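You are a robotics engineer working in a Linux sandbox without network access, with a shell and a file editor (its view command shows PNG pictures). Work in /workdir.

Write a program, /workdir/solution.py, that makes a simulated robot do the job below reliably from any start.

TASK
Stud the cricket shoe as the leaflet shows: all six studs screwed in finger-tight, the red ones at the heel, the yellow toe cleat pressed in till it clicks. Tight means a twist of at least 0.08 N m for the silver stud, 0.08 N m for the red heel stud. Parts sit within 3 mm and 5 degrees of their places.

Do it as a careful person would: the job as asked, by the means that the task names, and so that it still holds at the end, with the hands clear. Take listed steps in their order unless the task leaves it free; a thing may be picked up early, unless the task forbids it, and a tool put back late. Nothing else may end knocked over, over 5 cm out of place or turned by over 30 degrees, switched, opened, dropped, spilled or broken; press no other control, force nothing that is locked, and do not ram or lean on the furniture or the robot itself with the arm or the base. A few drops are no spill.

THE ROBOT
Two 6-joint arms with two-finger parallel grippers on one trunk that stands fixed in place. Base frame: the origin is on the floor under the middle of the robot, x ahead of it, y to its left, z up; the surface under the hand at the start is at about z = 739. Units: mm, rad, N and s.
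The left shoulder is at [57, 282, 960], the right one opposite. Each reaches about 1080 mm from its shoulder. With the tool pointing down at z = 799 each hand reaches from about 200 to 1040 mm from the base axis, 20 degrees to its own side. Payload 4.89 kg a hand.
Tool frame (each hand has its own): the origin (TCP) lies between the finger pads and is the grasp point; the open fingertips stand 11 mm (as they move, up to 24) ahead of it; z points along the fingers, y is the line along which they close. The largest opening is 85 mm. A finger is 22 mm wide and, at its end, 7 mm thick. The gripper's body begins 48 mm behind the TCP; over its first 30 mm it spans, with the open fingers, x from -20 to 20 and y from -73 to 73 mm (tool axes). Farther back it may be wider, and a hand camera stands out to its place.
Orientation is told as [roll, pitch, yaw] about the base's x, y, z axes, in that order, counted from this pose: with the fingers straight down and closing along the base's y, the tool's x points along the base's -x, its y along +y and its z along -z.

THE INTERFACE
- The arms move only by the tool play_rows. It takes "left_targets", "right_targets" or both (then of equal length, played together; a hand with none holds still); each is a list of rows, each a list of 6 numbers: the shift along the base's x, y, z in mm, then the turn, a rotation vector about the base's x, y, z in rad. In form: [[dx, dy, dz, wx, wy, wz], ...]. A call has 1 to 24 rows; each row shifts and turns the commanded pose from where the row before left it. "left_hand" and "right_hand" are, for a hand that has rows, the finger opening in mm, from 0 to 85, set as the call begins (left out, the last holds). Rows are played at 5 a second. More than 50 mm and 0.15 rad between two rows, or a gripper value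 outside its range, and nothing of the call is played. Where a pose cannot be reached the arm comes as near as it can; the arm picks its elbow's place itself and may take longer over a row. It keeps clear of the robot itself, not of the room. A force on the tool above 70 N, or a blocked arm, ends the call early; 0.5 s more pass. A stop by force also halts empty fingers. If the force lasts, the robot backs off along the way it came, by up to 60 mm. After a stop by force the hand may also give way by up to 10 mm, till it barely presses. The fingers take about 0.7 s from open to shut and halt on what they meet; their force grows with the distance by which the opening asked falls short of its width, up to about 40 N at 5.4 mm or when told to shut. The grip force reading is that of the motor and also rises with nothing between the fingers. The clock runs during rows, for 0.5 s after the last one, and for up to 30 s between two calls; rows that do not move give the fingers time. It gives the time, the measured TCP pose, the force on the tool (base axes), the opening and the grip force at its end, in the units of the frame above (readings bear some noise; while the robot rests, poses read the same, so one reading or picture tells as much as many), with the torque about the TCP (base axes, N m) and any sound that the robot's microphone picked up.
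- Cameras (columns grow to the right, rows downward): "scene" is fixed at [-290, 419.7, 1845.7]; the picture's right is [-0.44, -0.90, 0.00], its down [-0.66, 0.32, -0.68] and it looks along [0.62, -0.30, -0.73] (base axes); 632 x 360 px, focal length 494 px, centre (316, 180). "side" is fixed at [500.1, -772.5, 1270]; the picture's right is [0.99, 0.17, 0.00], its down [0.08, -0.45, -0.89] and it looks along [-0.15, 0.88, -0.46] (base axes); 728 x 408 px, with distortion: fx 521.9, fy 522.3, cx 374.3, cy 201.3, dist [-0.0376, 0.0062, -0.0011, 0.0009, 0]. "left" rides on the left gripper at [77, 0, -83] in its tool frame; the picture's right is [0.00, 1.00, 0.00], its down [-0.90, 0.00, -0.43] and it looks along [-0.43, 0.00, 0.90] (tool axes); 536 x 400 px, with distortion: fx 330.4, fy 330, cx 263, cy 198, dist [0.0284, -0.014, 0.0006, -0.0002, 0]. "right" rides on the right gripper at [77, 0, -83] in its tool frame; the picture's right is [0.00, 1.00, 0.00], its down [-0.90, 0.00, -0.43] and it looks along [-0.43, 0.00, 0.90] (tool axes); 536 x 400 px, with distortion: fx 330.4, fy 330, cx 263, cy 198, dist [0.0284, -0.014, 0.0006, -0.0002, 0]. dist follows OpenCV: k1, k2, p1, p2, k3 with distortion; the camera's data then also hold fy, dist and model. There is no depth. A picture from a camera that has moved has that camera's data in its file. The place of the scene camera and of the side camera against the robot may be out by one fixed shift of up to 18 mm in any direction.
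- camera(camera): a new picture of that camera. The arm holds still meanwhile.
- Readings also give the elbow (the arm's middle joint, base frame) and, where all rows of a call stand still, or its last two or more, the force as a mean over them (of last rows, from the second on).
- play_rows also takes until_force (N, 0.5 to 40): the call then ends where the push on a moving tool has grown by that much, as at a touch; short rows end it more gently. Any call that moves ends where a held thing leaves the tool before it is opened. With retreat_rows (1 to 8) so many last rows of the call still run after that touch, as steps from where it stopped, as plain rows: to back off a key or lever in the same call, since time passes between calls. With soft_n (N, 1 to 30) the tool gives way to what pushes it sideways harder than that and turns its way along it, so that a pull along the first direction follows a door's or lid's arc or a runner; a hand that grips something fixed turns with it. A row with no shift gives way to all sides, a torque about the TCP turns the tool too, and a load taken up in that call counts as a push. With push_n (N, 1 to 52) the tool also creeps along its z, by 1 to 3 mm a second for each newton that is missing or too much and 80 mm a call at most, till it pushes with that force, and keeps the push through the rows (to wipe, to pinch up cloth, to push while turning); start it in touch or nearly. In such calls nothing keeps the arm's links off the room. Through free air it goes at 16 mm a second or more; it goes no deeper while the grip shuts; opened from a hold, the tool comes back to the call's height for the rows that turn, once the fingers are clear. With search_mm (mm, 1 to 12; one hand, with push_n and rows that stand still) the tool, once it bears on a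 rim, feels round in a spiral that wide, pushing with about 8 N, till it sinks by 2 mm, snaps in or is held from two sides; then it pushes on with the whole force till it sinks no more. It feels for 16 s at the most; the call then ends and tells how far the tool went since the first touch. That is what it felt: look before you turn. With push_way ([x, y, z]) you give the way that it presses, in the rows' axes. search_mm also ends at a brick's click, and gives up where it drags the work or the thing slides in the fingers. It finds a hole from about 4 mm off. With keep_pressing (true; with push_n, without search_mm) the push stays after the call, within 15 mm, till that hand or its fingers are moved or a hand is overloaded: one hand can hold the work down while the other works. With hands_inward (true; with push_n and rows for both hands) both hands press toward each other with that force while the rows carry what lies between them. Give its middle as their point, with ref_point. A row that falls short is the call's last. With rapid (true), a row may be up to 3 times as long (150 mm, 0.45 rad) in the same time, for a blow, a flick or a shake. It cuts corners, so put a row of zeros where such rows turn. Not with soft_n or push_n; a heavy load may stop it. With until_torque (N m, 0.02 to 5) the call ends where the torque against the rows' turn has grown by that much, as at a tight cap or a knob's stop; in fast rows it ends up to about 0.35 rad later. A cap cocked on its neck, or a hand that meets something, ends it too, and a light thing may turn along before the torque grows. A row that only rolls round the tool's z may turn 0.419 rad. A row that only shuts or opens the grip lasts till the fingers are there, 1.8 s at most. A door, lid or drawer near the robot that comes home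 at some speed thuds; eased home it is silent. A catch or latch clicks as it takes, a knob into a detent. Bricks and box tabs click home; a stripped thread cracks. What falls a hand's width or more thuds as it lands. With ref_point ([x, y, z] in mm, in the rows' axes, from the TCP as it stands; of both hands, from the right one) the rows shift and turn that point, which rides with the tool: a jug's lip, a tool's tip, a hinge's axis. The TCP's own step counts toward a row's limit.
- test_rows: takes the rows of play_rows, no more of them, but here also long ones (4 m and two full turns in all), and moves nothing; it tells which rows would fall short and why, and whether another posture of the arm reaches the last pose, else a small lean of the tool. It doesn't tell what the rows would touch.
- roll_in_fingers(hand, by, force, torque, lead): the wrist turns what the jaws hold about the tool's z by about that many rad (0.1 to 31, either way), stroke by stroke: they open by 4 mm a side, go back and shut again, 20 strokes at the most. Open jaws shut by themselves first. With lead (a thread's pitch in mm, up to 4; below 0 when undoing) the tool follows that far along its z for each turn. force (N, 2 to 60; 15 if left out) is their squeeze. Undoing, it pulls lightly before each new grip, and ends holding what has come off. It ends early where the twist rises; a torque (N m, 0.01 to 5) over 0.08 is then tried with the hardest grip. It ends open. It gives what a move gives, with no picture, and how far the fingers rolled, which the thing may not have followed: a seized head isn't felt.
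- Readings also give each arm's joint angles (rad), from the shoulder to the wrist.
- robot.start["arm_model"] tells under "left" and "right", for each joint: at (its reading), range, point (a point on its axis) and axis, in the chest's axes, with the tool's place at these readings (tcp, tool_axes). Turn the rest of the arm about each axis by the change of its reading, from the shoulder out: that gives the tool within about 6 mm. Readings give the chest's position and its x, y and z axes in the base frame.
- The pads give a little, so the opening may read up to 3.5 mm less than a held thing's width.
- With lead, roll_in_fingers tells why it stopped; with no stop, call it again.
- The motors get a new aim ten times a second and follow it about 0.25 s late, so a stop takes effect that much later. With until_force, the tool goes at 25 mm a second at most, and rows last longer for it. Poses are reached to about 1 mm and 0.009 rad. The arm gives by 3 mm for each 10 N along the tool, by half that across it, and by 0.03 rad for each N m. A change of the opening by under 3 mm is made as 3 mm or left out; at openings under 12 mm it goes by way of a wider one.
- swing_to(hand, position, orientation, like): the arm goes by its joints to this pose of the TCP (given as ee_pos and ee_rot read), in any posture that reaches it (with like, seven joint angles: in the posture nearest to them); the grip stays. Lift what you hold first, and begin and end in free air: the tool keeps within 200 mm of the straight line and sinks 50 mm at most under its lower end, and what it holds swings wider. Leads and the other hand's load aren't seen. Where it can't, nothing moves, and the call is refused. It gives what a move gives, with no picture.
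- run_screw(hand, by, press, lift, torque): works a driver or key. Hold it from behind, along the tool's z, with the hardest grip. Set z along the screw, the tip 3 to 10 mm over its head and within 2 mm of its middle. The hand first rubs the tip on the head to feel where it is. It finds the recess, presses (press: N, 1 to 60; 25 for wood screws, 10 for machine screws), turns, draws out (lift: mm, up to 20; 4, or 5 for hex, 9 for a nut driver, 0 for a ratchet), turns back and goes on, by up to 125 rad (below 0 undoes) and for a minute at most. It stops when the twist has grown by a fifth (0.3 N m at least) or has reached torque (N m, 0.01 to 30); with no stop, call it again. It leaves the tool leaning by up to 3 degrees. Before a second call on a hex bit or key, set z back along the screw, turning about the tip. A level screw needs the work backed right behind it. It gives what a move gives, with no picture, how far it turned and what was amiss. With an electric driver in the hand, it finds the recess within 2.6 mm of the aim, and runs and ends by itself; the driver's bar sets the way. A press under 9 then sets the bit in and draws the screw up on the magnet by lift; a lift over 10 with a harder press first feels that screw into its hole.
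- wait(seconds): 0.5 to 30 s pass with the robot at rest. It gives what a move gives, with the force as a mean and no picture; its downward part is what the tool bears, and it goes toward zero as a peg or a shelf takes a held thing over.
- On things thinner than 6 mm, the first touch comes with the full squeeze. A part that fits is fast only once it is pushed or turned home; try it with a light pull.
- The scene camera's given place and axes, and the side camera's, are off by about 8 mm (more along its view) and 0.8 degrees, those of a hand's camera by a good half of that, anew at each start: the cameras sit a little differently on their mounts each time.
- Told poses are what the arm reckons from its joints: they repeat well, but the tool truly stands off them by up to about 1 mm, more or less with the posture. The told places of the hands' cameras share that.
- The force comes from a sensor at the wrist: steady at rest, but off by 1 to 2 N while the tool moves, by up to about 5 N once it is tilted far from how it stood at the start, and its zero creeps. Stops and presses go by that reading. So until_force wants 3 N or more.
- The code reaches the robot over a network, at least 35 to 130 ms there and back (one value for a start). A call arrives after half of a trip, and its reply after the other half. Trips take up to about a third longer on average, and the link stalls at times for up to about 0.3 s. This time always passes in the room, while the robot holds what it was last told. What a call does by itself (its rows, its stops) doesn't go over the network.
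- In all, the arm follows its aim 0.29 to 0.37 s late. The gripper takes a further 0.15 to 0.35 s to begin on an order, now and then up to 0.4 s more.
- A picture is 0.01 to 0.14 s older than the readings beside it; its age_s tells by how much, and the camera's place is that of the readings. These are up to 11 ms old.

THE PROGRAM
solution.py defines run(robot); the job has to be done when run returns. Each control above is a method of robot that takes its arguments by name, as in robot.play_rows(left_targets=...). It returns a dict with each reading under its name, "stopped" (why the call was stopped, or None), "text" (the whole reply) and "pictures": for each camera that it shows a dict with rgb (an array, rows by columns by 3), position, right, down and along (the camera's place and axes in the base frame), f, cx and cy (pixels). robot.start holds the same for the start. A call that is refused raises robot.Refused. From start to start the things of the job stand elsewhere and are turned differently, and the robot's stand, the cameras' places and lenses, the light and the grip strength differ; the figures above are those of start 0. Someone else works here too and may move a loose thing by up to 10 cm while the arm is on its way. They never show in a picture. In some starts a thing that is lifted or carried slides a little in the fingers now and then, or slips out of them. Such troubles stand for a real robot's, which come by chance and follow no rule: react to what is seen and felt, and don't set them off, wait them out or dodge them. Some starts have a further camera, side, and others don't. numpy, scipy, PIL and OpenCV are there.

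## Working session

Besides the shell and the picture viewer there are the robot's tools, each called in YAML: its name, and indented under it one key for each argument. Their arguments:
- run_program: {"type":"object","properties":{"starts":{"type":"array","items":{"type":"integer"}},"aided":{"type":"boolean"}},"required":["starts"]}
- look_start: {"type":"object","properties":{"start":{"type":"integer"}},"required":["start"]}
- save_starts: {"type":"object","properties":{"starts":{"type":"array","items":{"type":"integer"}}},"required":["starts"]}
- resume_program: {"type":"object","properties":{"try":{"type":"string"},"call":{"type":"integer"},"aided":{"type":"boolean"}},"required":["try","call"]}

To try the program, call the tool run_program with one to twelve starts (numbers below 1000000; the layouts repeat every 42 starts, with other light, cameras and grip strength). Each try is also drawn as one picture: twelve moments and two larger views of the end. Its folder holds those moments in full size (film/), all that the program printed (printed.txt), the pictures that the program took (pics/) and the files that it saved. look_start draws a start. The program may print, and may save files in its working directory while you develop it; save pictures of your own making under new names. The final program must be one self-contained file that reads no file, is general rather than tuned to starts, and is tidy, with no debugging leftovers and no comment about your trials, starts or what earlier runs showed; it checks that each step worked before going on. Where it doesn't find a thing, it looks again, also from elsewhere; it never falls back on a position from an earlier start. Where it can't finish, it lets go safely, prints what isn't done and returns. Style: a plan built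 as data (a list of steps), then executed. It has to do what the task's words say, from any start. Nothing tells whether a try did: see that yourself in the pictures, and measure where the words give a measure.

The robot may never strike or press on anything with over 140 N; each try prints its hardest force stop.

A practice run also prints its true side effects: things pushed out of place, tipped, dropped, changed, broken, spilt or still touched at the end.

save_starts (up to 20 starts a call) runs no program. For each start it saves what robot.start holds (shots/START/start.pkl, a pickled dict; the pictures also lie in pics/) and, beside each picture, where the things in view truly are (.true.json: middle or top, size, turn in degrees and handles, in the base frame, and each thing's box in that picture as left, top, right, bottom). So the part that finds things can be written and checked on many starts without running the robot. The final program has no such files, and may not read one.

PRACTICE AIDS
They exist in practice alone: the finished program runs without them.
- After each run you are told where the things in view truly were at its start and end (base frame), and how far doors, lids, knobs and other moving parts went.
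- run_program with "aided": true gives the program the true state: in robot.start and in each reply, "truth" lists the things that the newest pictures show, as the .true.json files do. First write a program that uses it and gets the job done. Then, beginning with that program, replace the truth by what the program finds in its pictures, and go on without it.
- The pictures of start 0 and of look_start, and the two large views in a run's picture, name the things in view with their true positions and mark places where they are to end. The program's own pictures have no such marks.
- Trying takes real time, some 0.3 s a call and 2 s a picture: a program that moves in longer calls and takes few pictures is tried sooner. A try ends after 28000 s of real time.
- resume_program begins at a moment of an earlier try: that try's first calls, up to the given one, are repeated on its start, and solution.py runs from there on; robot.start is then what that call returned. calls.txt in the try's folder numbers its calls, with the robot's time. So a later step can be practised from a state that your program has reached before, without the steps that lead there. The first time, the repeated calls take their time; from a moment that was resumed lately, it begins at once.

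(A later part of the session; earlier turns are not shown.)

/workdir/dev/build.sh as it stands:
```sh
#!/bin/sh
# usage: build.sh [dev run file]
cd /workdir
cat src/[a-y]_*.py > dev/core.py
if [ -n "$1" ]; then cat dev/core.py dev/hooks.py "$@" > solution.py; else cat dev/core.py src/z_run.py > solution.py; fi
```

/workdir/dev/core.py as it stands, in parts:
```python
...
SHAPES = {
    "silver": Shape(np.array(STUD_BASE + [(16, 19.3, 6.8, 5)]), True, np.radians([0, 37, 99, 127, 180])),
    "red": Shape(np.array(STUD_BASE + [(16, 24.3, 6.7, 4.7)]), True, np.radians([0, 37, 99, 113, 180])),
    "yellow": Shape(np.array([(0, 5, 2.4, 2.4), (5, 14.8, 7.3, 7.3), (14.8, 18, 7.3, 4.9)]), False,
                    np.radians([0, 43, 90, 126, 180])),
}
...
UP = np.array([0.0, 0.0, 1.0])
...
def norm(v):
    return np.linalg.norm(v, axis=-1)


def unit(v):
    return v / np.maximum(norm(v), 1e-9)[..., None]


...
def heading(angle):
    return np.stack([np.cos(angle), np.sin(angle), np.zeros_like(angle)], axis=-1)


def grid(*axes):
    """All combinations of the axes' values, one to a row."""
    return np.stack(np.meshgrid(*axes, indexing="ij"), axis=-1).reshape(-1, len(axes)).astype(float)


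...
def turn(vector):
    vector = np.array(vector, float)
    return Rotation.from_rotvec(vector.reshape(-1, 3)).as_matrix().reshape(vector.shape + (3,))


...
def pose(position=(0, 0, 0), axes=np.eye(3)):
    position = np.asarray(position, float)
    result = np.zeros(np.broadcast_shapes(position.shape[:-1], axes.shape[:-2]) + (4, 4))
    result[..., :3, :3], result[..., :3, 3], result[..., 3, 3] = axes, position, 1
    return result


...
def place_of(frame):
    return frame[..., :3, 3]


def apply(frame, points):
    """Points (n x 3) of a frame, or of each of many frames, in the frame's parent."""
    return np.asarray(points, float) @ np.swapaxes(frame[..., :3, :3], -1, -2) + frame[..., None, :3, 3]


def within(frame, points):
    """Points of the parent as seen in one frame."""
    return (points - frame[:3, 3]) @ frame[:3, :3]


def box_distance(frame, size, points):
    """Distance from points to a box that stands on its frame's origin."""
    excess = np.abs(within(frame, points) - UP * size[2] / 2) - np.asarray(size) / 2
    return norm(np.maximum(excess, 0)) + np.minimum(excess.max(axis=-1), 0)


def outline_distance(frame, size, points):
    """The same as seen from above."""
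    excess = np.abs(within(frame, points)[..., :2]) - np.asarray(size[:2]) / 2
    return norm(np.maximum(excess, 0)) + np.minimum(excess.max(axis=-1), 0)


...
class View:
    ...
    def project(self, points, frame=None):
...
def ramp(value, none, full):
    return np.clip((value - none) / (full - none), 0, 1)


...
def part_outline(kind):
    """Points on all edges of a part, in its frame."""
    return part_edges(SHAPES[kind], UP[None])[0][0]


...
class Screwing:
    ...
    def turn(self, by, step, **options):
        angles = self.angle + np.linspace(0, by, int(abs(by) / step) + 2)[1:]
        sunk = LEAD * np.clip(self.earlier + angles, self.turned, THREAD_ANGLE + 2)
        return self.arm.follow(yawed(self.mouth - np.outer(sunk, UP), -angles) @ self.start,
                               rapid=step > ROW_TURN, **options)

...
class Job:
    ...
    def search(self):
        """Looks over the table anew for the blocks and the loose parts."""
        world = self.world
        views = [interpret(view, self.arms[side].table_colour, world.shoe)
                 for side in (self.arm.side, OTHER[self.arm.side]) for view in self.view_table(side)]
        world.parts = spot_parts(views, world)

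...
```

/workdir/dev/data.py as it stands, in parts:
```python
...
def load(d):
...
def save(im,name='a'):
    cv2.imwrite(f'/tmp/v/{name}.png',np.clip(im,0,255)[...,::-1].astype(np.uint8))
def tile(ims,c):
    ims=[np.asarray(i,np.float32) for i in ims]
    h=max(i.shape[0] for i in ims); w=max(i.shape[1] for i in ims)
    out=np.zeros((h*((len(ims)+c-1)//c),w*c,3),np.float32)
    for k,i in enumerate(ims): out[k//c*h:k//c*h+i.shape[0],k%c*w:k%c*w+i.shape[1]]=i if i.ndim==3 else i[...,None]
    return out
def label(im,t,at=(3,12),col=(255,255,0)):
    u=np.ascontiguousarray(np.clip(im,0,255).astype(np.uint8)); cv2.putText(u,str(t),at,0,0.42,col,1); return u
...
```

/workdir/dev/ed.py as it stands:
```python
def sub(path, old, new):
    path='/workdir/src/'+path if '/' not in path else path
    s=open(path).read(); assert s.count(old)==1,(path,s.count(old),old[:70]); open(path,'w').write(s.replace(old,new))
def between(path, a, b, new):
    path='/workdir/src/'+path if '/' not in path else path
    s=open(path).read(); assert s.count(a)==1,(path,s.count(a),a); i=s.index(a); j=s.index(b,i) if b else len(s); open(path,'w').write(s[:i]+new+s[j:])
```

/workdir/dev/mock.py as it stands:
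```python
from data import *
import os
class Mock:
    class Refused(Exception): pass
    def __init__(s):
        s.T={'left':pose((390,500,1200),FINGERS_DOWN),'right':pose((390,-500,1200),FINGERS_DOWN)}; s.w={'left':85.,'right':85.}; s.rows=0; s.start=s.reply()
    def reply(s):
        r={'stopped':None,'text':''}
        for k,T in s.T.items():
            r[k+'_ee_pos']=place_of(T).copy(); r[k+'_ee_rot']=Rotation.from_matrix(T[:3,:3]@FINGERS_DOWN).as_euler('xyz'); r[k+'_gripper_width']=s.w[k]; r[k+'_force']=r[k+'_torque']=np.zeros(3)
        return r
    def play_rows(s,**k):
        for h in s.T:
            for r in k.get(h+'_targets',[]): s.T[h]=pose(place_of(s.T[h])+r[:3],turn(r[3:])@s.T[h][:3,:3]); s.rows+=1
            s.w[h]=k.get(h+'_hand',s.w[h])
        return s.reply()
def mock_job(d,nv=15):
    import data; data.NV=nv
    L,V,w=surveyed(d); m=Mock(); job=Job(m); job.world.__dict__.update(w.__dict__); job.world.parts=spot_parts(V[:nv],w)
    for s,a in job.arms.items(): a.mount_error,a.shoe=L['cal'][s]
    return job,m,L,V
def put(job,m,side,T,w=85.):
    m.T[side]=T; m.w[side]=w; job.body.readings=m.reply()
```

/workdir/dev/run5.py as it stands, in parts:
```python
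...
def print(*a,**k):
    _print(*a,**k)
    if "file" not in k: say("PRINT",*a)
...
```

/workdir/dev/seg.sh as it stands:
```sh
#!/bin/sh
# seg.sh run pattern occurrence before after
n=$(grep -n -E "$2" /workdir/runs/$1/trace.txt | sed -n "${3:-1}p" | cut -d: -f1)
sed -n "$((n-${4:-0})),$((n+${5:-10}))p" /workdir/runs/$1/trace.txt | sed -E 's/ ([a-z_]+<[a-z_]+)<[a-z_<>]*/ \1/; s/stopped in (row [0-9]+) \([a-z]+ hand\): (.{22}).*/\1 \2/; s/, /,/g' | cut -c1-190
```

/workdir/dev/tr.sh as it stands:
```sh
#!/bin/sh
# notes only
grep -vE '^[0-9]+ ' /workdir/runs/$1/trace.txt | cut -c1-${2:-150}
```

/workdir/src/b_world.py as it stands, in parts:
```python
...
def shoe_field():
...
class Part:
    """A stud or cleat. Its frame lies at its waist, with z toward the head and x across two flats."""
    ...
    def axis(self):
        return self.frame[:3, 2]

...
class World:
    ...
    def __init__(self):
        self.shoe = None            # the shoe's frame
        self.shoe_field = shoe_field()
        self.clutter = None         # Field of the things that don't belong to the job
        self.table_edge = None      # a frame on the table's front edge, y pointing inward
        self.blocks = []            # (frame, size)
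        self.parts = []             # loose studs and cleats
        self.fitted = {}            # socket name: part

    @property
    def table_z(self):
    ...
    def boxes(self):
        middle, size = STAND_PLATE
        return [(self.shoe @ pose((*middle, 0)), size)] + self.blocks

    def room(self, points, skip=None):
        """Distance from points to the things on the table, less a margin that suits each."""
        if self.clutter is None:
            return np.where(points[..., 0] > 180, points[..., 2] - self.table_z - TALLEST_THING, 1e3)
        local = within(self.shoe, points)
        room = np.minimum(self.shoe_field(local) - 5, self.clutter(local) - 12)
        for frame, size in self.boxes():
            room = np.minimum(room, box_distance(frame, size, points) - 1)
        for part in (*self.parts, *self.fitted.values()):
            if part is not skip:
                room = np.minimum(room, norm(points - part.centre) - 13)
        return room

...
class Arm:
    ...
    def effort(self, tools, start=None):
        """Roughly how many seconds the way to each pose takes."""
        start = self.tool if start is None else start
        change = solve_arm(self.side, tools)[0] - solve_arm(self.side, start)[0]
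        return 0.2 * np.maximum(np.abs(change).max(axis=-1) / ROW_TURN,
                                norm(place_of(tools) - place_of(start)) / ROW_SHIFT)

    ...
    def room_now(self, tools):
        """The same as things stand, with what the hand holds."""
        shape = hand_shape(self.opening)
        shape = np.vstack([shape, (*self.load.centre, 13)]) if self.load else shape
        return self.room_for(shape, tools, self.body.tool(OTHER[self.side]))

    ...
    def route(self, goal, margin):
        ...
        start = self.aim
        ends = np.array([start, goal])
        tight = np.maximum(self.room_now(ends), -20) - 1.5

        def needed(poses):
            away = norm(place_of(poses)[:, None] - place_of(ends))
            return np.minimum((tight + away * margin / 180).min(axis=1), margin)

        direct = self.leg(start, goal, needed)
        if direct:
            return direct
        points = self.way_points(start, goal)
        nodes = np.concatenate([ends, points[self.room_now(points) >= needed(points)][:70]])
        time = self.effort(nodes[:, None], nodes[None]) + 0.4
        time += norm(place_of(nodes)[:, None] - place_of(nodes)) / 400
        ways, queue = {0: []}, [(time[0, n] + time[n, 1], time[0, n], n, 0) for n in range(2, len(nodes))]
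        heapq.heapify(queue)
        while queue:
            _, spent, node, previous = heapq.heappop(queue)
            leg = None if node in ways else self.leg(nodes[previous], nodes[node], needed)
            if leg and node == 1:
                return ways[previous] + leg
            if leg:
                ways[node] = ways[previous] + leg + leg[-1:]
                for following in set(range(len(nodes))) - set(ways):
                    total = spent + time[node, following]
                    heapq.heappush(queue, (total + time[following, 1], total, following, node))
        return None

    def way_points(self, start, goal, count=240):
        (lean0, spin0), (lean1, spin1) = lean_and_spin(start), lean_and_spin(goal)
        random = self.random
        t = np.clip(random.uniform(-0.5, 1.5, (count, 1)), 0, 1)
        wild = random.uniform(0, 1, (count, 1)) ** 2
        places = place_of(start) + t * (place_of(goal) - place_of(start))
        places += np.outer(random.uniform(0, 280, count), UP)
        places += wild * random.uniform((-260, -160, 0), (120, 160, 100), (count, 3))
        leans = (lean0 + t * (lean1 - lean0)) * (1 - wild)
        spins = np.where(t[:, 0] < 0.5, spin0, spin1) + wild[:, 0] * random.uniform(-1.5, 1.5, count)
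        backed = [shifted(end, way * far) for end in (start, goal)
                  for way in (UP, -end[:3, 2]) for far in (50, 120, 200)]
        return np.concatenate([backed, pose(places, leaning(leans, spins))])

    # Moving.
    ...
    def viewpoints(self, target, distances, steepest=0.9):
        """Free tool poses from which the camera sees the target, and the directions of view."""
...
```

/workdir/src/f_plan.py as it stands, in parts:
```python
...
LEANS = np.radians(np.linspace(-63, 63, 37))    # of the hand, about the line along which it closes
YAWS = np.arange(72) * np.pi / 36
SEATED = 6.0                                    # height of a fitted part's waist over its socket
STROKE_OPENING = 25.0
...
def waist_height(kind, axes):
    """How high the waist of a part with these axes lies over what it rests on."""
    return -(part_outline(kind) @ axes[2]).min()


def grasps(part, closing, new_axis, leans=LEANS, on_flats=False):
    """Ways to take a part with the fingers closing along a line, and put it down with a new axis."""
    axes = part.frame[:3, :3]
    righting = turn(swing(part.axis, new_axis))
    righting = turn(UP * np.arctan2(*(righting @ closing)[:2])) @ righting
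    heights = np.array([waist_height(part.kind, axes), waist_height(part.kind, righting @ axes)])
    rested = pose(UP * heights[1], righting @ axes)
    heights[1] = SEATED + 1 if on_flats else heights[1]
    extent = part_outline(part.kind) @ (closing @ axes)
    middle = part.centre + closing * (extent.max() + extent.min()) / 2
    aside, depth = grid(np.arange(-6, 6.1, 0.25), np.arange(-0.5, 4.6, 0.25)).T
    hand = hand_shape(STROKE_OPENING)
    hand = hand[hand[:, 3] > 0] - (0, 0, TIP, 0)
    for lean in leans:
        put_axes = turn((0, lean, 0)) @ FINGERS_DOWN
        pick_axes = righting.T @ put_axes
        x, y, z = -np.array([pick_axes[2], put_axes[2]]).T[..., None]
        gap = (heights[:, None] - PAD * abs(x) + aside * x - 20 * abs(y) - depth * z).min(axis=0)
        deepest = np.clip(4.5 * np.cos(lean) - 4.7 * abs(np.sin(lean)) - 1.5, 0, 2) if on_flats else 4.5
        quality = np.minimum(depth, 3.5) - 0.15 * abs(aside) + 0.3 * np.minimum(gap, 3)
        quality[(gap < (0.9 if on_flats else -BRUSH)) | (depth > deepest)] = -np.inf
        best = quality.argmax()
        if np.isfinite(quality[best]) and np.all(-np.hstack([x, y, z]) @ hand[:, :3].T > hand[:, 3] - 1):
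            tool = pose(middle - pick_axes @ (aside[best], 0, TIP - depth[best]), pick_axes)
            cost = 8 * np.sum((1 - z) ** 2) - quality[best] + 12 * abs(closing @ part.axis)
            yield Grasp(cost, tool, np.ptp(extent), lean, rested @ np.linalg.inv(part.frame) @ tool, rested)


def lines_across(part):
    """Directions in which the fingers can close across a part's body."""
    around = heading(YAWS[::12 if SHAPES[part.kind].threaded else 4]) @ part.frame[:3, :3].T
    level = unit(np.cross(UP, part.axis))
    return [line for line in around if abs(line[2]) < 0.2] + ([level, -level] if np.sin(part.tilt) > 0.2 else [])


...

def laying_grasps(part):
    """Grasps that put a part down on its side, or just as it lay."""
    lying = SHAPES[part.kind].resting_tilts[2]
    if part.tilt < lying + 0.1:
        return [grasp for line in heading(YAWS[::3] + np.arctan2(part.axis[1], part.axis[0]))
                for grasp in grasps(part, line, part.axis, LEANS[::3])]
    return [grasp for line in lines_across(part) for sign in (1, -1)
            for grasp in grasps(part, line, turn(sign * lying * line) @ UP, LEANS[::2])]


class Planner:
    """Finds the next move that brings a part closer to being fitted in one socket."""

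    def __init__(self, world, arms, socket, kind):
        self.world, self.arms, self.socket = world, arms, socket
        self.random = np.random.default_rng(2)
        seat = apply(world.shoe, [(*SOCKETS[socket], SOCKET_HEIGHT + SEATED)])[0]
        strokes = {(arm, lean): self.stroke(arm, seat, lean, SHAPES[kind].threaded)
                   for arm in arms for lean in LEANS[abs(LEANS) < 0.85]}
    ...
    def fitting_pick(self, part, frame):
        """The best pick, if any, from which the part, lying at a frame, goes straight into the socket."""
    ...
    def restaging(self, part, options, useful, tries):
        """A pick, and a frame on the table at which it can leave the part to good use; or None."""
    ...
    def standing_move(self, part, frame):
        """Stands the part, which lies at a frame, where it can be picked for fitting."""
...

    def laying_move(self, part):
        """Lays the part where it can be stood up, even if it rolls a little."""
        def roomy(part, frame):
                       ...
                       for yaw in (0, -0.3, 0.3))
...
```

```bash
cd /workdir && cat runs/023_start*/trace.txt | grep DROP | sort -k3,3n -k4,4n | cut -c6-; cat runs/023_start*/trace.txt | grep TROUBLE | sort | uniq -c | cut -c1-150;  sh dev/seg.sh 023_start10 "TROUBLE" 1 5 1;  sh dev/seg.sh 023_start3 "TROUBLE.*free" 1 5 1
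```

```text
silver 30 0 from [ 121. -106.] to [112. -96.   8.] dist 14.0
silver 30 0 from [ 126. -100.] to [ 126. -101.    9.] dist 1.0
yellow 30 0 from [ 112. -107.] to [ 86. -96.   7.] dist 28.0
silver 30 1 from [  73. -119.] to [  52. -100.    8.] dist 28.0
red 50 0 from [ 116. -103.] to [ 117. -103.   12.] dist 0.0
silver 50 0 from [ 123. -112.] to [ 94. -83.   8.] dist 41.0
silver 50 1 from [-116. -117.] LOST
red 110 0 from [-125.  -80.] to [-228.  -58.    7.] dist 105.0
red 110 0 from [-29. -80.] to [-19. -67.   7.] dist 16.0
silver 110 0 from [ 55. -81.] to [ 50. -68.   8.] dist 14.0
silver 110 0 from [-107.  -82.] LOST
silver 110 0 from [110. -80.] to [ 131. -104.    9.] dist 31.0
silver 110 0 from [125. -83.] to [114. -53.  10.] dist 32.0
silver 110 0 from [129. -80.] to [123. -33.   8.] dist 48.0
yellow 110 0 from [120. -80.] to [392.  13.   7.] dist 287.0
red 190 0 from [ -1. -80.] to [ -9. -96.   8.] dist 18.0
red 190 0 from [ 74. -80.] to [  88. -117.    7.] dist 39.0
red 190 0 from [-121.  -80.] to [-140.  -82.    7.] dist 20.0
red 190 0 from [-84. -80.] to [ 99. -58.   8.] dist 185.0
silver 190 0 from [ -3. -80.] to [-13. -90.   7.] dist 14.0
silver 190 0 from [ 33. -80.] to [ 27. -96.   8.] dist 17.0
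silver 190 0 from [ 77. -80.] to [120. -94.   9.] dist 45.0
silver 190 0 from [-24. -80.] to [-22. -79.   9.] dist 2.0
silver 190 0 from [100. -80.] to [ 294. -134.    9.] dist 201.0
yellow 190 0 from [ 15. -81.] to [-98. -82.   9.] dist 114.0
      2 TROUBLE the silver part has moved
      2 TROUBLE the silver part is not where it was
      2 TROUBLE the yellow part has moved
96 camera left view 33
97 190.9 l travel<close_views 5 [633.0,-68.7,862.2] [0.377,0.106,-2.534] F [0.3,-0.4,-0.3] Tz -0.01 w 35.6 0.0
98 camera left view 34
99 193.0 l travel<close_views 7 [593.3,-101.9,842.5] [0.651,0.277,-1.89] F [-0.2,-0.9,-0.7] Tz 0.06 w 35.6 0.1
100 camera left view 35
TROUBLE the silver part has moved
101 195.7 l travel<close_views 7 [609.7,-180.0,817.5] [0.042,0.274,-2.606] F [0.0,0.1,-0.2] Tz -0.01 w 35.6 0.0sed: invalid option -- '5'
Usage: sed [OPTION]... {script-only-if-no-other-script} [input-file]...

  -n, --quiet, --silent
                 suppress automatic printing of pattern space
      --debug
                 annotate program execution
  -e script, --expression=script
                 add the script to the commands to be executed
  -f script-file, --file=script-file
                 add the contents of script-file to the commands to be executed
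  --follow-symlinks
                 follow symlinks when processing in place
  -i[SUFFIX], --in-place[=SUFFIX]
                 edit files in place (makes backup if SUFFIX supplied)
  -l N, --line-length=N
                 specify the desired line-wrap length for the 'l' command
  --posix
                 disable all GNU extensions.
  -E, -r, --regexp-extended
                 use extended regular expressions in the script
                 (for portability use POSIX -E).
  -s, --separate
                 consider files as separate rather than as a single,
                 continuous long stream.
      --sandbox
                 operate in sandbox mode (disable e/r/w commands).
  -u, --unbuffered
                 load minimal amounts of data from the input files and flush
                 the output buffers more often
  -z, --null-data
                 separate lines by NUL characters
      --help     display this help and exit
      --version  output version information and exit

If no -e, --expression, -f, or --file option is given, then the first
non-option argument is taken as the sed script to interpret.  All
remaining arguments are names of input files; if no input files are
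specified, then the standard input is read.

GNU sed home page: <https://www.gnu.org/software/sed/>.
General help using GNU software: <https://www.gnu.org/gethelp/>.
```

```bash
cd /workdir && sh dev/seg.sh 022_start4 "did not take" 1 22 0 | cut -c1-150; echo; sh dev/tr.sh 022_start7 | grep -B5 -A3 "match 0.41 at .* 2[0-9]\." | head -12;  sh dev/tr.sh 022_start10 | grep -B5 -A3 "match 0.40 at .* 2[0-9]\." | head -12; sh dev/seg.sh 022_start2 "missed" 1 10 0 | cut -c1-150
```

```text
104 217.4 l travel<take 24 [401.3,-140.0,817.3] [0.0,0.003,-1.468] F [-0.4,-0.2,0.8] Tz 0.0 w 26.8 0.1
105 218.4 l travel<take 1 [401.3,-140.1,817.6] [0.0,0.003,-1.468] F [0.0,-0.5,0.8] Tz 0.03 w 26.8 0.0
106 camera left view 24
   > track silver shift(tool) [0.15 0.4  0.07] match 0.30 at [-0.61 -0.03 65.36]
107 220.8 l glide<come_down 4 [401.6,-140.8,782.4] [0.0,0.003,-1.468] F [0.2,-0.1,0.9] Tz 0.01 w 26.8 0.0
108 224.0 l glide<come_down 12 [401.9,-140.8,774.7] [0.0,0.003,-1.468] F [0.3,-0.4,0.4] Tz 0.01 w 26.8 0.0
109 225.7 l grip<take 1 [401.9,-140.8,774.7] [0.0,0.003,-1.468] F [-0.1,-0.1,0.8] Tz 0.02 w 14.8 42.2
110 227.6 l withdraw<take 6 [402.0,-139.9,817.2] [0.0,0.003,-1.468] F [0.1,-0.4,0.2] Tz -0.02 w 14.8 41.5
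   TRUE silver [402.0,-140.0,792.0] yaw 66.0 tilt 3 [782.0,802.0]
111 233.7 l travel<offer 24 [445.3,-90.0,973.7] [-0.004,0.007,0.241] F [-0.2,-0.2,0.4] Tz 0.0 w 14.8 42.4
112 237.3 l travel<offer 14 [501.8,-33.4,968.5] [0.0,0.009,2.003] F [-0.6,-0.7,0.5] Tz -0.01 w 14.8 41.9
113 camera left view 25
   > track silver shift(tool) [-0.16 -0.29 -0.11] match 0.33 at [ 0.42 -0.   22.53]
   TRUE silver [502.0,-33.0,944.0] yaw -95.0 tilt 3 [933.0,954.0]
114 239.2 l glide<come_down 3 [507.4,-46.5,953.7] [0.0,0.0,2.012] F [-0.1,-0.2,0.6] Tz 0.0 w 14.8 41.9
115 241.9 l glide<come_down 23 [507.6,-46.3,946.6] [0.0,-0.002,2.012] F [0.0,-1.1,-4.5] Tz 0.0 w 14.8 41.8 row 10 the force on the tool 
OFFER socket shift [-0.21 -0.25 -0.05] tip [0.14 0.18 0.47] pulled [ 0.2  0.1 -0. ]
   TRUE silver [508.0,-46.0,921.0] yaw -95.0 tilt 0 [911.0,931.0]
116 246.3 l turn<run 18 [508.1,-46.4,947.9] [-0.003,0.0,-0.08] F [-0.1,-0.7,0.1] Tz 0.01 w 14.8 42.1
117 247.4 l holds<run 2 [508.1,-46.4,947.9] [-0.004,0.0,-0.089] F [0.1,-0.4,0.1] Tz 0.01 w 14.8 42.4
118 249.3 l holds<run 6 [507.9,-46.1,950.7] [-0.004,0.0,-0.089] F [0.3,-0.7,0.3] Tz -0.02 w 14.8 41.8
119 250.6 l glide<holds 3 [508.0,-46.3,947.8] [-0.004,-0.002,-0.089] F [0.2,0.0,0.2] Tz 0.0 w 14.8 41.8
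PRINT far front: the stud's thread did not take

   > fit_part red [711.4   -7.31 754.94] tilt 104 match 0.46 off guess [ 2.37 -0.2  -0.42]
   TRUE red he [711.0, -7.0, 754.0] yaw -164.0 tilt 113 [739.0, 769.0]
PICK left lean 47 put lean 53 to tilt 0 cost 6.1 open 22 [-85.94 -61.63   9.58]
   > track red shift(tool) [-0.07  0.08 -0.04] match 0.42 at [ 7.28 -0.11 61.53]
   TRUE red he [687.0, 2.0, 786.0] yaw -164.0 tilt 112 [771.0, 800.0]
   > track red shift(tool) [2.05 0.39 1.56] match 0.41 at [ 1.01  0.   21.12]
   TRUE red he [598.0, 158.0, 787.0] yaw -122.0 tilt 13 [773.0, 802.0]
   > fit_part red [611.13 198.4  752.78] tilt 100 match 0.50 off guess [-0.46 -2.83 -2.58]
   TRUE red he [611.0, 200.0, 753.0] yaw 79.0 tilt 99 [742.0, 764.0]
   > fit_part silver [712.71 105.59 753.28] tilt 1 match 0.57 off guess [-0.01 -1.07  1.37]
   TRUE silver [713.0, 105.0, 752.0] yaw 143.0 tilt 0 [742.0, 761.0]
PICK right lean 14 put lean -14 to tilt 0 cost -3.4 open 27 [-156.93  -69.88   11.37]
   > track silver shift(tool) [-0.64 -0.64 -0.32] match 0.37 at [ 1.71  0.17 65.78]
   TRUE silver [705.0, 106.0, 794.0] yaw 144.0 tilt 2 [783.0, 804.0]
   > track silver shift(tool) [ 1.68 -0.29  1.16] match 0.40 at [-0.17 -0.   23.05]
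   TRUE silver [716.0, -107.0, 943.0] yaw -45.0 tilt 0 [933.0, 953.0]
OFFER socket shift [-0.5   0.38  0.41] tip [ 0.27 -0.21 -0.28] pulled [ 0.3 -0.2 -0. ]
   TRUE silver [728.0, -110.0, 923.0] yaw -46.0 tilt 0 [913.0, 933.0]
--
   > fit_part red [631.01  48.51 765.88] tilt 1 match 0.71 off guess [ 0.11  0.2  -2.03]
   TRUE red he [632.0, 48.0, 767.0] yaw -97.0 tilt 0 [754.0, 779.0]
   > fit_part silver [ 405.82 -229.19  751.89] tilt 1 match 0.55 off guess [ 0.56 -1.    2.05]
   TRUE silver [406.0,-229.0,749.0] yaw 37.0 tilt 0 [740.0,759.0]
PICK left lean 0 put lean 0 to tilt 0 cost -6.3 open 27 [ 213.04 -125.53   12.05]
103 208.4 l grip<take 1 [405.8,-229.7,825.9] [0.0,-0.276,0.527] F [-0.1,0.8,0.0] Tz -0.02 w 27.5 0.1
104 211.5 l travel<take 12 [406.0,-229.2,817.0] [0.004,0.0,-0.95] F [0.6,0.2,0.3] Tz 0.01 w 27.5 0.2
105 camera left view 24
   > track silver shift(tool) [0.42 0.16 0.23] match 0.40 at [ 0.11 -0.4  65.11]
106 214.0 l glide<come_down 4 [405.8,-228.8,782.1] [0.004,0.0,-0.95] F [0.2,0.5,0.7] Tz 0.03 w 27.5 0.0
107 217.1 l glide<come_down 12 [405.6,-228.5,773.7] [0.004,0.0,-0.95] F [0.2,0.4,0.5] Tz 0.03 w 27.5 0.0
108 218.6 l grip<take 1 [405.6,-228.5,773.7] [0.004,0.0,-0.95] F [0.1,0.4,0.8] Tz 0.03 w 0.0 29.0
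PRINT far front: the fingers missed the silver part
```

```bash
cd /workdir && grep -h PRESSED runs/022_*/trace.txt; for d in runs/02[12]_*; do grep -A400 "===== toe" $d/trace.txt | grep OFFER | sed -E 's/.*tip//' ; done | head -20;  grep -h OFFER runs/02[12]_*/trace.txt | sed -E 's/.*tip \[([^]]*)\].*/\1/' | awk '$3>-2.5{n++; x+=$1*$1+$2*$2; z+=$3; if($3>mx)mx=$3; if($3<mn)mn=$3} END{print n, sqrt(x/n), z/n, mn, mx}'
```

```text
PRESSED snap [-3.  -0.4 13.8] [-0.19 -0.22  5.98]
PRESSED snap [-3.7 -1.9 27.5] [-0.12 -0.14  6.22]
PRESSED snap [-2.4  4.1 16. ] [-0.02  0.05  6.13]
PRESSED snap [-4.  -1.6 17.8] [-0.19 -0.22  6.6 ]
PRESSED snap [-3.7 -3.9 17.8] [ 0.67 -0.3   5.22]
PRESSED snap [-5.7 -4.3 29. ] [-0.3  -0.57  6.  ]
PRESSED snap [-5.  -1.3 24.9] [0.11 0.37 5.58]
PRESSED snap [-5.  -1.1 23.9] [-0.34 -0.34  6.1 ]
 [ 0.28  0.11 -4.2 ] pulled [ 0.2 -0.1 -0. ]
 [ 0.29  0.02 -4.68] pulled [ 0.3 -0.1 -0. ]
 [-0.13 -0.03  0.16] pulled [-0.1 -0.1 -0. ]
 [ 0.18  0.04 -4.39] pulled [ 0.3  0.2 -0. ]
 [ 0.48 -0.03 -4.32] pulled [ 0.4  0.  -0. ]
 [ 0.19 -0.   -4.19] pulled [ 0.3 -0.1 -0. ]
 [-0.15 -0.18 -3.87] pulled [-0.1  0.  -0. ]
 [ 0.05 -0.16 -0.5 ] pulled [ 0.1 -0.1 -0. ]
 [ 0.54 -0.03 -5.08] pulled [ 0.4 -0.1 -0. ]
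 [-0.26  0.16  0.41] pulled [-0.2  0.2 -0. ]
 [ 0.04  0.41 -4.62] pulled [ 0.   0.2 -0. ]
 [-0.02 -0.12 -3.6 ] pulled [ 0.  -0.1 -0. ]
84 0.412818 -0.301667 -1.59 1.79
```

```bash
cd /workdir && grep -h OFFER runs/02[12]_*/trace.txt | grep -c "shift \[0. 0. 0.\]"; python - <<'E'
import sys,pickle,glob,numpy as np
for d in sorted(glob.glob('/workdir/runs/02[12]_*')):
    L=pickle.load(open(d+'/log.pkl','rb')); P={}
    for v in L['views']:
        for t in v['truth'] or []:
            if t['size'][0]>=20 or 'stud' not in t['name'] and 'cleat' not in t['name']:
                l=P.setdefault(t['name'],[])
                if all(np.linalg.norm(np.subtract(t['centre'],c))>1.9 for c in l): l.append(t['centre'])
    print(d[-11:],{k:v for k,v in P.items() if len(v)>1 and ('block' in k or len(v)>2 or np.linalg.norm(np.subtract(*v))<70)})
E
```

```text
0
/021_start0 {}
021_start25 {}
/021_start8 {}
/021_start9 {}
/022_start1 {}
022_start10 {}
022_start11 {}
022_start12 {}
/022_start2 {}
/022_start3 {}
/022_start4 {}
/022_start5 {}
/022_start6 {}
/022_start7 {}
```

```bash
cd /workdir && python - <<'E'
import sys; sys.path.insert(0,'dev')
from ed import *
# --- carrying
between('b_world.py','        direct = self.leg(start, goal, needed)','    def way_points','''        direct = self.leg(start, goal, needed)
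        if direct and self.fall_risk(ends).max() < 1.5:
            return direct
        scattered = [self.way_points(start, goal)] + ([self.low_points(start, goal)] if self.load else [])
        nodes = np.concatenate([ends] + [points[self.room_now(points) >= needed(points)][:70] for points in scattered])
        time = self.effort(nodes[:, None], nodes[None]) + 0.4
        time += norm(place_of(nodes)[:, None] - place_of(nodes)) / 400
        cost = time * (1 + np.add.outer(self.fall_risk(nodes), self.fall_risk(nodes)))
        ways, queue = {0: []}, [(cost[0, n] + time[n, 1], cost[0, n], n, 0) for n in range(1, len(nodes))]
        heapq.heapify(queue)
        while queue:
            _, spent, node, previous = heapq.heappop(queue)
            leg = None if node in ways else self.leg(nodes[previous], nodes[node], needed)
            if leg and node == 1:
                return ways[previous] + leg
            if leg:
                ways[node] = ways[previous] + leg + leg[-1:]
                for following in set(range(len(nodes))) - set(ways):
                    total = spent + cost[node, following]
                    heapq.heappush(queue, (total + time[following, 1], total, following, node))
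        return None

    def fall_risk(self, tools):
        """A weight for carrying a part high up or near the table's edge, where a fall would lose it."""
        if not self.load:
            return np.zeros(len(tools))
        _, inward, height = within(self.world.table_edge, place_of(tools @ self.load.frame)).T
        return 4 * ramp(height, 50, 200) + 10 * ramp(inward, 70, 0)

    def low_points(self, start, goal):
        points = self.way_points(start, goal)
        points[:, 2, 3] = min(start[2, 3], goal[2, 3]) + 12
        return pose(place_of(points), self.random.permutation(points)[:, :3, :3])

''')
# --- grasps
sub('f_plan.py','def grasps(part, closing, new_axis, leans=LEANS, on_flats=False):','def grasps(part, closing, new_axis, leans=LEANS, asides=ASIDES, on_flats=False):')
sub('f_plan.py','grid(np.arange(-6, 6.1, 0.25), np.arange','grid(asides, np.arange')
sub('f_plan.py','YAWS = np.arange(72) * np.pi / 36\n','ASIDES = np.linspace(-6, 6, 49)                 # of the part, from the middle of the pads\nYAWS = np.arange(72) * np.pi / 36\n')
between('f_plan.py','def laying_grasps(part):','class Planner','''def shifting_grasps(part):
    """Grasps from any side that put a part down just as it lay."""
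    return [grasp for line in heading(YAWS[::3] + np.arctan2(part.axis[1], part.axis[0]))
            for aside in (0, -6.5, 6.5) for grasp in grasps(part, line, part.axis, LEANS[::3], [aside])]


def laying_grasps(part):
    """Grasps that put a part down on its side if its head points downward, else just as it lay."""
    lying = SHAPES[part.kind].resting_tilts[2]
    if part.tilt < lying + 0.1:
        return shifting_grasps(part)
    return [grasp for line in lines_across(part) for sign in (1, -1)
            for grasp in grasps(part, line, turn(sign * lying * line) @ UP, LEANS[::2])]


''')
open('src/f_plan.py','a').write('''
    def clearing_move(self, part):
        """Gets the part out of a tight place, however it lies."""
        return self.restaging(part, shifting_grasps(part), lambda _, frame: norm(place_of(frame) - part.centre) > 30, 1)
''')
E
sh dev/build.sh src/z_run.py dev/run5.py
cat > dev/t_mc.py <<'E'
from mock import *
from multiprocessing import Pool
cv2.setNumThreads(1)
def one(d):
    job,m,L,V=mock_job(d); w=job.world; w.parts=[]; out=[]
    rnd=np.random.default_rng(int(sys.argv[2])); P={k:Planner(w,list(job.arms.values()),s,k) for k,s in(('silver','near front'),('red','near heel'),('yellow','toe'))}
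    while len(out)<int(sys.argv[1]):
        k=['silver','red','yellow'][rnd.integers(3)]; tilt=SHAPES[k].resting_tilts[[0,1,2,2,2,3,3,4][rnd.integers(8)]]
        R=Rotation.from_euler('ZYZ',[rnd.uniform(0,6.3),tilt,0 if tilt>1 else rnd.uniform(0,1)]).as_matrix()
        loc=np.array([rnd.uniform(-330,380),rnd.uniform(-260,150),waist_height(k,R)])
        f=pose(apply(w.shoe,[loc])[0],R); on=[s[2] for b,s in w.boxes() if outline_distance(b,s,place_of(f))<-4]
        if on: f[2,3]+=on[0]+.01; loc[2]+=on[0]
        gap=min(box_distance(b,s,apply(f,part_outline(k))).min() for b,s in w.boxes()); cl=w.clutter(loc*(1,1,0))
        if gap<0 or cl<6 or w.shoe_field(loc)<10 or within(w.table_edge,place_of(f))[1]<5: continue
        if gap>8 and cl>25 and rnd.uniform()>(.08 if loc[1]<-70 else .25): continue
        if gap>8 and cl<=25 and rnd.uniform()>.3: continue
        if on and rnd.uniform()>.25: continue
        p=Part(k,f); w.parts=[p]; t=time.time()
        what='fit' if P[k].fitting_pick(p,f) else 'stand' if P[k].standing_move(p,f) else 'lay' if P[k].laying_move(p) else 'clear' if P[k].clearing_move(p) else 'NONE'
        nv=max(len(a.viewpoints(p.centre,(165,215,280,360),steepest=0.8)[0]) for a in job.arms.values()) if loc[1]>-75 else 99
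        out.append((d[-7:],k[0],round(np.degrees(tilt)),loc.round().astype(int).tolist(),round(gap),round(float(cl)),what,nv,round(time.time()-t)))
    return out
with Pool(2) as p: R=sum(p.map(one,['/workdir/runs/'+a for a in sys.argv[3:]]),[])
from collections import Counter
print(Counter(r[6] for r in R),'slowest',sorted(r[8] for r in R)[-4:])
for r in R:
    if r[6]=='NONE' or r[7]<3: print(*r)
E
cd dev && time OMP_NUM_THREADS=1 python t_mc.py 40 0 022_start12 022_start7 022_start3 021_start25
```

```text
Counter({'NONE': 66, 'lay': 63, 'clear': 15, 'fit': 9, 'stand': 7}) slowest [8, 9, 13, 15]
start12 r 0 [283, -38, 11] 85 18 NONE 445 1
start12 y 126 [-293, -94, 8] 83 18 NONE 99 0
start12 r 99 [92, 88, 8] 77 24 NONE 305 1
start12 s 127 [30, 64, 9] 12 56 NONE 195 1
start12 s 127 [307, -21, 9] 113 16 NONE 319 0
start12 y 43 [14, 109, 10] 49 8 NONE 280 1
start12 r 37 [374, 119, 10] 258 23 NONE 95 1
start12 y 90 [293, 107, 7] 206 8 NONE 192 1
start12 r 99 [-120, -24, 19] 0 163 NONE 24 1
start12 y 43 [44, -70, 10] 0 187 NONE 260 1
start12 y 90 [5, 77, 7] 21 41 NONE 247 1
start12 y 126 [-156, 37, 8] 0 105 NONE 243 1
start12 r 99 [-26, 83, 8] 22 48 NONE 258 1
start12 s 0 [-319, -29, 12] 141 40 NONE 289 1
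start12 s 99 [-310, -121, 8] 96 11 NONE 99 1
start12 r 113 [-124, 64, 9] 4 79 NONE 272 1
_start7 y 126 [-293, -94, 8] 83 16 NONE 99 0
_start7 y 0 [-310, 35, 11] 157 20 NONE 206 1
_start7 r 0 [356, -29, 11] 192 24 NONE 279 1
_start7 r 180 [281, -159, 13] 94 16 NONE 99 0
_start7 s 127 [307, -21, 9] 153 14 NONE 424 0
_start7 y 90 [-155, -25, 7] 0 136 NONE 308 1
_start7 y 90 [-317, -22, 7] 141 40 NONE 298 1
_start7 y 90 [-142, 81, 7] 19 32 NONE 121 1
_start7 y 90 [293, 107, 7] 248 8 NONE 189 1
_start7 r 99 [-120, -24, 19] 0 136 NONE 30 1
_start7 y 90 [5, 77, 7] 21 32 NONE 107 1
_start7 r 99 [-26, 83, 8] 22 32 NONE 111 1
_start7 y 43 [-124, 74, 10] 14 40 NONE 91 1
_start7 s 0 [-319, -29, 12] 140 32 NONE 325 1
_start7 r 0 [-98, 91, 12] 32 24 NONE 107 1
_start7 r 0 [45, 90, 11] 41 24 NONE 145 1
_start7 r 99 [-6, -14, 19] 0 128 NONE 0 1
_start3 y 126 [-293, -94, 8] 52 16 NONE 99 0
_start3 r 99 [92, 88, 8] 77 40 NONE 321 1
_start3 r 180 [281, -159, 13] 101 16 NONE 99 0
_start3 s 127 [-101, 67, 9] 6 88 NONE 205 1
_start3 s 127 [307, -21, 9] 153 16 NONE 418 1
_start3 y 43 [14, 109, 10] 49 24 NONE 286 1
_start3 y 90 [-317, -22, 7] 119 42 NONE 241 1
_start3 r 99 [-120, -24, 19] 0 176 NONE 49 1
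_start3 s 127 [31, -16, 9] 7 149 NONE 76 1
_start3 r 99 [306, -190, 8] 127 16 NONE 99 0
_start3 y 90 [5, 77, 7] 20 56 NONE 231 1
_start3 r 99 [-26, 83, 8] 22 64 NONE 250 1
start25 r 0 [283, -38, 11] 124 18 NONE 165 0
start25 y 90 [261, 63, 7] 189 40 NONE 66 0
start25 y 43 [-118, 16, 21] 0 68 NONE 5 1
start25 r 37 [254, -63, 10] 84 25 NONE 283 0
start25 s 99 [-158, 104, 8] 45 8 NONE 82 1
start25 r 99 [92, 88, 8] 74 66 NONE 10 0
start25 r 180 [201, 93, 13] 183 97 NONE 36 0
start25 y 90 [367, -26, 7] 201 23 NONE 73 0
start25 s 127 [307, -21, 9] 152 16 NONE 102 0
start25 r 37 [374, 119, 10] 298 18 NONE 8 0
start25 y 0 [-186, 125, 12] 78 23 NONE 97 1
start25 s 99 [-169, 59, 8] 16 34 NONE 141 1
start25 s 99 [147, 52, 8] 123 122 NONE 66 0
start25 r 180 [-321, -62, 13] 124 8 NONE 181 1
start25 s 99 [92, 36, 8] 68 115 NONE 33 0
start25 y 90 [5, 77, 7] 19 49 NONE 24 0
start25 r 99 [-26, 83, 8] 23 40 NONE 41 0
start25 y 43 [-124, 74, 10] 14 16 NONE 92 1
start25 s 0 [-319, -29, 12] 136 37 NONE 251 1
start25 r 0 [-98, 91, 12] 32 8 NONE 66 1
start25 r 99 [-10, 69, 8] 6 51 NONE 22 0
real	2m5.262s
user	3m38.765s
sys	0m3.692s
```

```bash
cd /workdir && python - <<'E'
import sys; sys.path.insert(0,'dev')
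from ed import *
sub('b_world.py','''        self.fitted = {}            # socket name: part
''','''        self.fitted = {}            # socket name: part
        self.caution = 1.0          # scales the margins that are kept to the shoe and the clutter
''')
sub('b_world.py','np.minimum(self.shoe_field(local) - 5, self.clutter(local) - 12)','np.minimum(self.shoe_field(local) - 5 * self.caution, self.clutter(local) - 12 * self.caution)')
between('f_plan.py','def shifting_grasps(part):','def laying_grasps','''def shifting_grasps(part, slopes=(0,)):
    """Grasps from any side that put a part down just as it lay."""
    lines = heading(YAWS[::3] + np.arctan2(part.axis[1], part.axis[0]))
    return [grasp for line, slope, aside in product(lines, slopes, (0, -6.5, 6.5))
            for grasp in grasps(part, unit(line + UP * slope), part.axis, LEANS[::3], [aside])]


''')
sub('f_plan.py','''        return self.restaging(part, shifting_grasps(part), lambda _, frame: norm(place_of(frame) - part.centre) > 30, 1)''','''        return self.restaging(part, shifting_grasps(part, (0, -0.3, 0.3)),
                              lambda _, frame: norm(place_of(frame) - part.centre) > 30, 1)''')
sub('dev/t_mc.py',"        nv=max(","        if what=='NONE':\n            w.caution=.1; what='dare' if P[k].clearing_move(p) else what; w.caution=1\n        nv=max(")
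E
sh dev/build.sh src/z_run.py dev/run5.py; cd dev && time OMP_NUM_THREADS=1 python t_mc.py 40 0 022_start12 022_start7 022_start3 021_start25 | cut -c5-
```

```text
ter({'lay': 63, 'NONE': 45, 'dare': 21, 'clear': 15, 'fit': 9, 'stand': 7}) slowest [8, 9, 14, 15]
t12 r 99 [92, 88, 8] 77 24 NONE 305 2
t12 s 127 [30, 64, 9] 12 56 NONE 195 2
t12 s 127 [307, -21, 9] 113 16 NONE 319 1
t12 y 43 [14, 109, 10] 49 8 NONE 280 2
t12 r 99 [-120, -24, 19] 0 163 NONE 24 2
t12 y 43 [44, -70, 10] 0 187 NONE 260 2
t12 y 90 [5, 77, 7] 21 41 NONE 247 2
t12 y 126 [-156, 37, 8] 0 105 NONE 243 2
t12 r 99 [-26, 83, 8] 22 48 NONE 258 2
t12 r 113 [-124, 64, 9] 4 79 NONE 272 2
rt7 r 0 [356, -29, 11] 192 24 NONE 279 2
rt7 s 127 [307, -21, 9] 153 14 NONE 424 1
rt7 y 90 [-155, -25, 7] 0 136 NONE 308 2
rt7 y 90 [-142, 81, 7] 19 32 NONE 121 2
rt7 y 90 [293, 107, 7] 248 8 NONE 189 1
rt7 r 99 [-120, -24, 19] 0 136 NONE 30 2
rt7 y 90 [5, 77, 7] 21 32 NONE 107 2
rt7 r 99 [-26, 83, 8] 22 32 NONE 111 2
rt7 y 43 [-124, 74, 10] 14 40 NONE 91 2
rt7 r 0 [-98, 91, 12] 32 24 NONE 107 2
rt7 r 0 [45, 90, 11] 41 24 NONE 145 2
rt7 r 99 [-6, -14, 19] 0 128 NONE 0 2
rt3 s 127 [-101, 67, 9] 6 88 NONE 205 2
rt3 r 99 [-120, -24, 19] 0 176 NONE 49 2
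rt3 s 127 [31, -16, 9] 7 149 NONE 76 2
t25 r 0 [283, -38, 11] 124 18 NONE 165 1
t25 y 90 [261, 63, 7] 189 40 NONE 66 1
t25 y 43 [-118, 16, 21] 0 68 NONE 5 1
t25 s 99 [-158, 104, 8] 45 8 NONE 82 1
t25 r 99 [92, 88, 8] 74 66 NONE 10 1
t25 r 180 [201, 93, 13] 183 97 NONE 36 1
t25 y 90 [367, -26, 7] 201 23 NONE 73 1
t25 s 127 [307, -21, 9] 152 16 NONE 102 1
t25 r 37 [374, 119, 10] 298 18 NONE 8 1
t25 y 0 [-186, 125, 12] 78 23 NONE 97 1
t25 s 99 [-169, 59, 8] 16 34 NONE 141 1
t25 s 99 [147, 52, 8] 123 122 NONE 66 1
t25 r 180 [-321, -62, 13] 124 8 NONE 181 2
t25 s 99 [92, 36, 8] 68 115 NONE 33 1
t25 y 90 [5, 77, 7] 19 49 NONE 24 1
t25 r 99 [-26, 83, 8] 23 40 NONE 41 1
t25 y 43 [-124, 74, 10] 14 16 NONE 92 1
t25 s 0 [-319, -29, 12] 136 37 NONE 251 2
t25 r 0 [-98, 91, 12] 32 8 NONE 66 1
t25 r 99 [-10, 69, 8] 6 51 NONE 22 1
real	2m36.794s
user	4m41.568s
sys	0m3.259s
```

```bash
cd /workdir && python - <<'E'
import re,glob,numpy as np
T={};F=[];K={}
for f in glob.glob('runs/02[123]_*/trace.txt'):
    L=[l for l in open(f) if not l[0].isdigit()]
    for a,b in zip(L,L[1:]):
        m=re.search(r'fit_part (\w+).*match (\S+)',a)
        if m: (F if 'not where' in b else T.setdefault(m[1],[])).append(float(m[2]))
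        m=re.search(r'track (\w+) shift\(tool\) \[(.*?)\] match (\S+) at \[(.*?)\]',a)
        if m: K.setdefault((m[1],'held' if float(m[4].split()[2])<35 else 'fitted' if '=====' in b else 'pick'),[]).append((float(m[3]),np.linalg.norm(np.array(m[2].split(),float))))
for k,v in T.items(): print(k,len(v),sorted(v)[:5],np.median(v))
print('false',sorted(F))
for k,v in sorted(K.items()): v=np.array(v); print(k,len(v),np.sort(v[:,0])[:4],np.median(v[:,0]),np.sort(v[:,1])[-4:].round(1))
E
sh dev/tr.sh 022_start6 | grep -B1 "not where" | grep fit_part | cut -c1-70
```

```text
silver 113 [0.31, 0.31, 0.32, 0.33, 0.33] 0.55
red 104 [0.38, 0.38, 0.38, 0.38, 0.38] 0.51
yellow 49 [0.39, 0.4, 0.4, 0.42, 0.42] 0.47
false [0.02, 0.03, 0.03, 0.03, 0.03, 0.04, 0.1, 0.17, 0.18]
('red', 'fitted') 25 [0.48 0.51 0.52 0.52] 0.55 [1.2 1.2 1.3 1.6]
('red', 'held') 70 [0.19 0.19 0.26 0.27] 0.46 [2.1 2.3 2.6 3.1]
('red', 'pick') 79 [0.24 0.37 0.38 0.39] 0.56 [1.1 1.1 1.3 1.4]
('silver', 'fitted') 55 [0.34 0.35 0.36 0.37] 0.44 [1.1 1.1 1.2 1.6]
('silver', 'held') 77 [0.22 0.23 0.25 0.27] 0.37 [1.3 1.4 2.  2.1]
('silver', 'pick') 93 [0.27 0.28 0.29 0.29] 0.4 [1.1 1.1 1.1 1.2]
('yellow', 'held') 33 [0.29 0.35 0.39 0.39] 0.45 [0.9 1.  1.1 1.1]
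('yellow', 'pick') 37 [0.36 0.44 0.46 0.49] 0.58 [0.8 0.8 0.9 1. ]
   > fit_part silver [234.88 366.3  739.93] tilt 69 match 0.10 off gue
   > fit_part silver [750.51 211.96 715.5 ] tilt 97 match 0.03 off gue
   > fit_part silver [731.78 210.48 758.6 ] tilt 33 match 0.03 off gue
   > fit_part silver [744.43 198.45 744.42] tilt 42 match 0.03 off gue
   > fit_part silver [740.45 198.61 737.93] tilt 55 match 0.04 off gue
   > fit_part silver [733.6  208.46 747.58] tilt 131 match 0.02 off gu
   > fit_part silver [737.59 196.6  741.95] tilt 149 match 0.03 off gu
```

```bash
cd /workdir && cat > dev/t_held.py <<'E'
from data import *
import re
out=[]
for f in sorted(glob.glob('/workdir/runs/%s_*/trace.txt'%sys.argv[1])):
    L=open(f).read().split('\n'); V=None
    for i,a in enumerate(L):
        m=re.search(r'track (\w+) shift\(tool\) \[(.*?)\] match (\S+) at \[(.*?)\]',a)
        if m and float(m[4].split()[2])<35:
            s=np.array(m[2].split(),float); t=re.search(r'tilt (\d+)',L[i+1]); pk=[l for l in L[:i] if l.startswith('PICK')][-1]; want=int(re.search(r'to tilt (\d+)',pk)[1])
            if float(m[3])<0.28 or norm(s)>1.7 or (t and abs(int(t[1])-want)>5):
                V=V or load(f[:-10])[1]; v=V[int(L[i-1].split()[-1])]
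                q=v.project(apply(v.tool,[(0,0,22)])[0]); im=cv2.resize(cv2.getRectSubPix(v.rgb,(100,100),tuple(map(float,q))),(200,200),interpolation=cv2.INTER_CUBIC)
                out.append(label(label(im*1.5,'%s m%s s%.1f'%(f.split('start')[1][:-10],m[3],norm(s))),'%s tilt %s/%d w%.1f'%('offer' if 'offer' in L[i-2] else 'put',t and t[1],want,v.opening),(3,192)))
save(tile(out,6))
E
cd dev && python t_held.py '02[12]'
```

```text
(no output)
```

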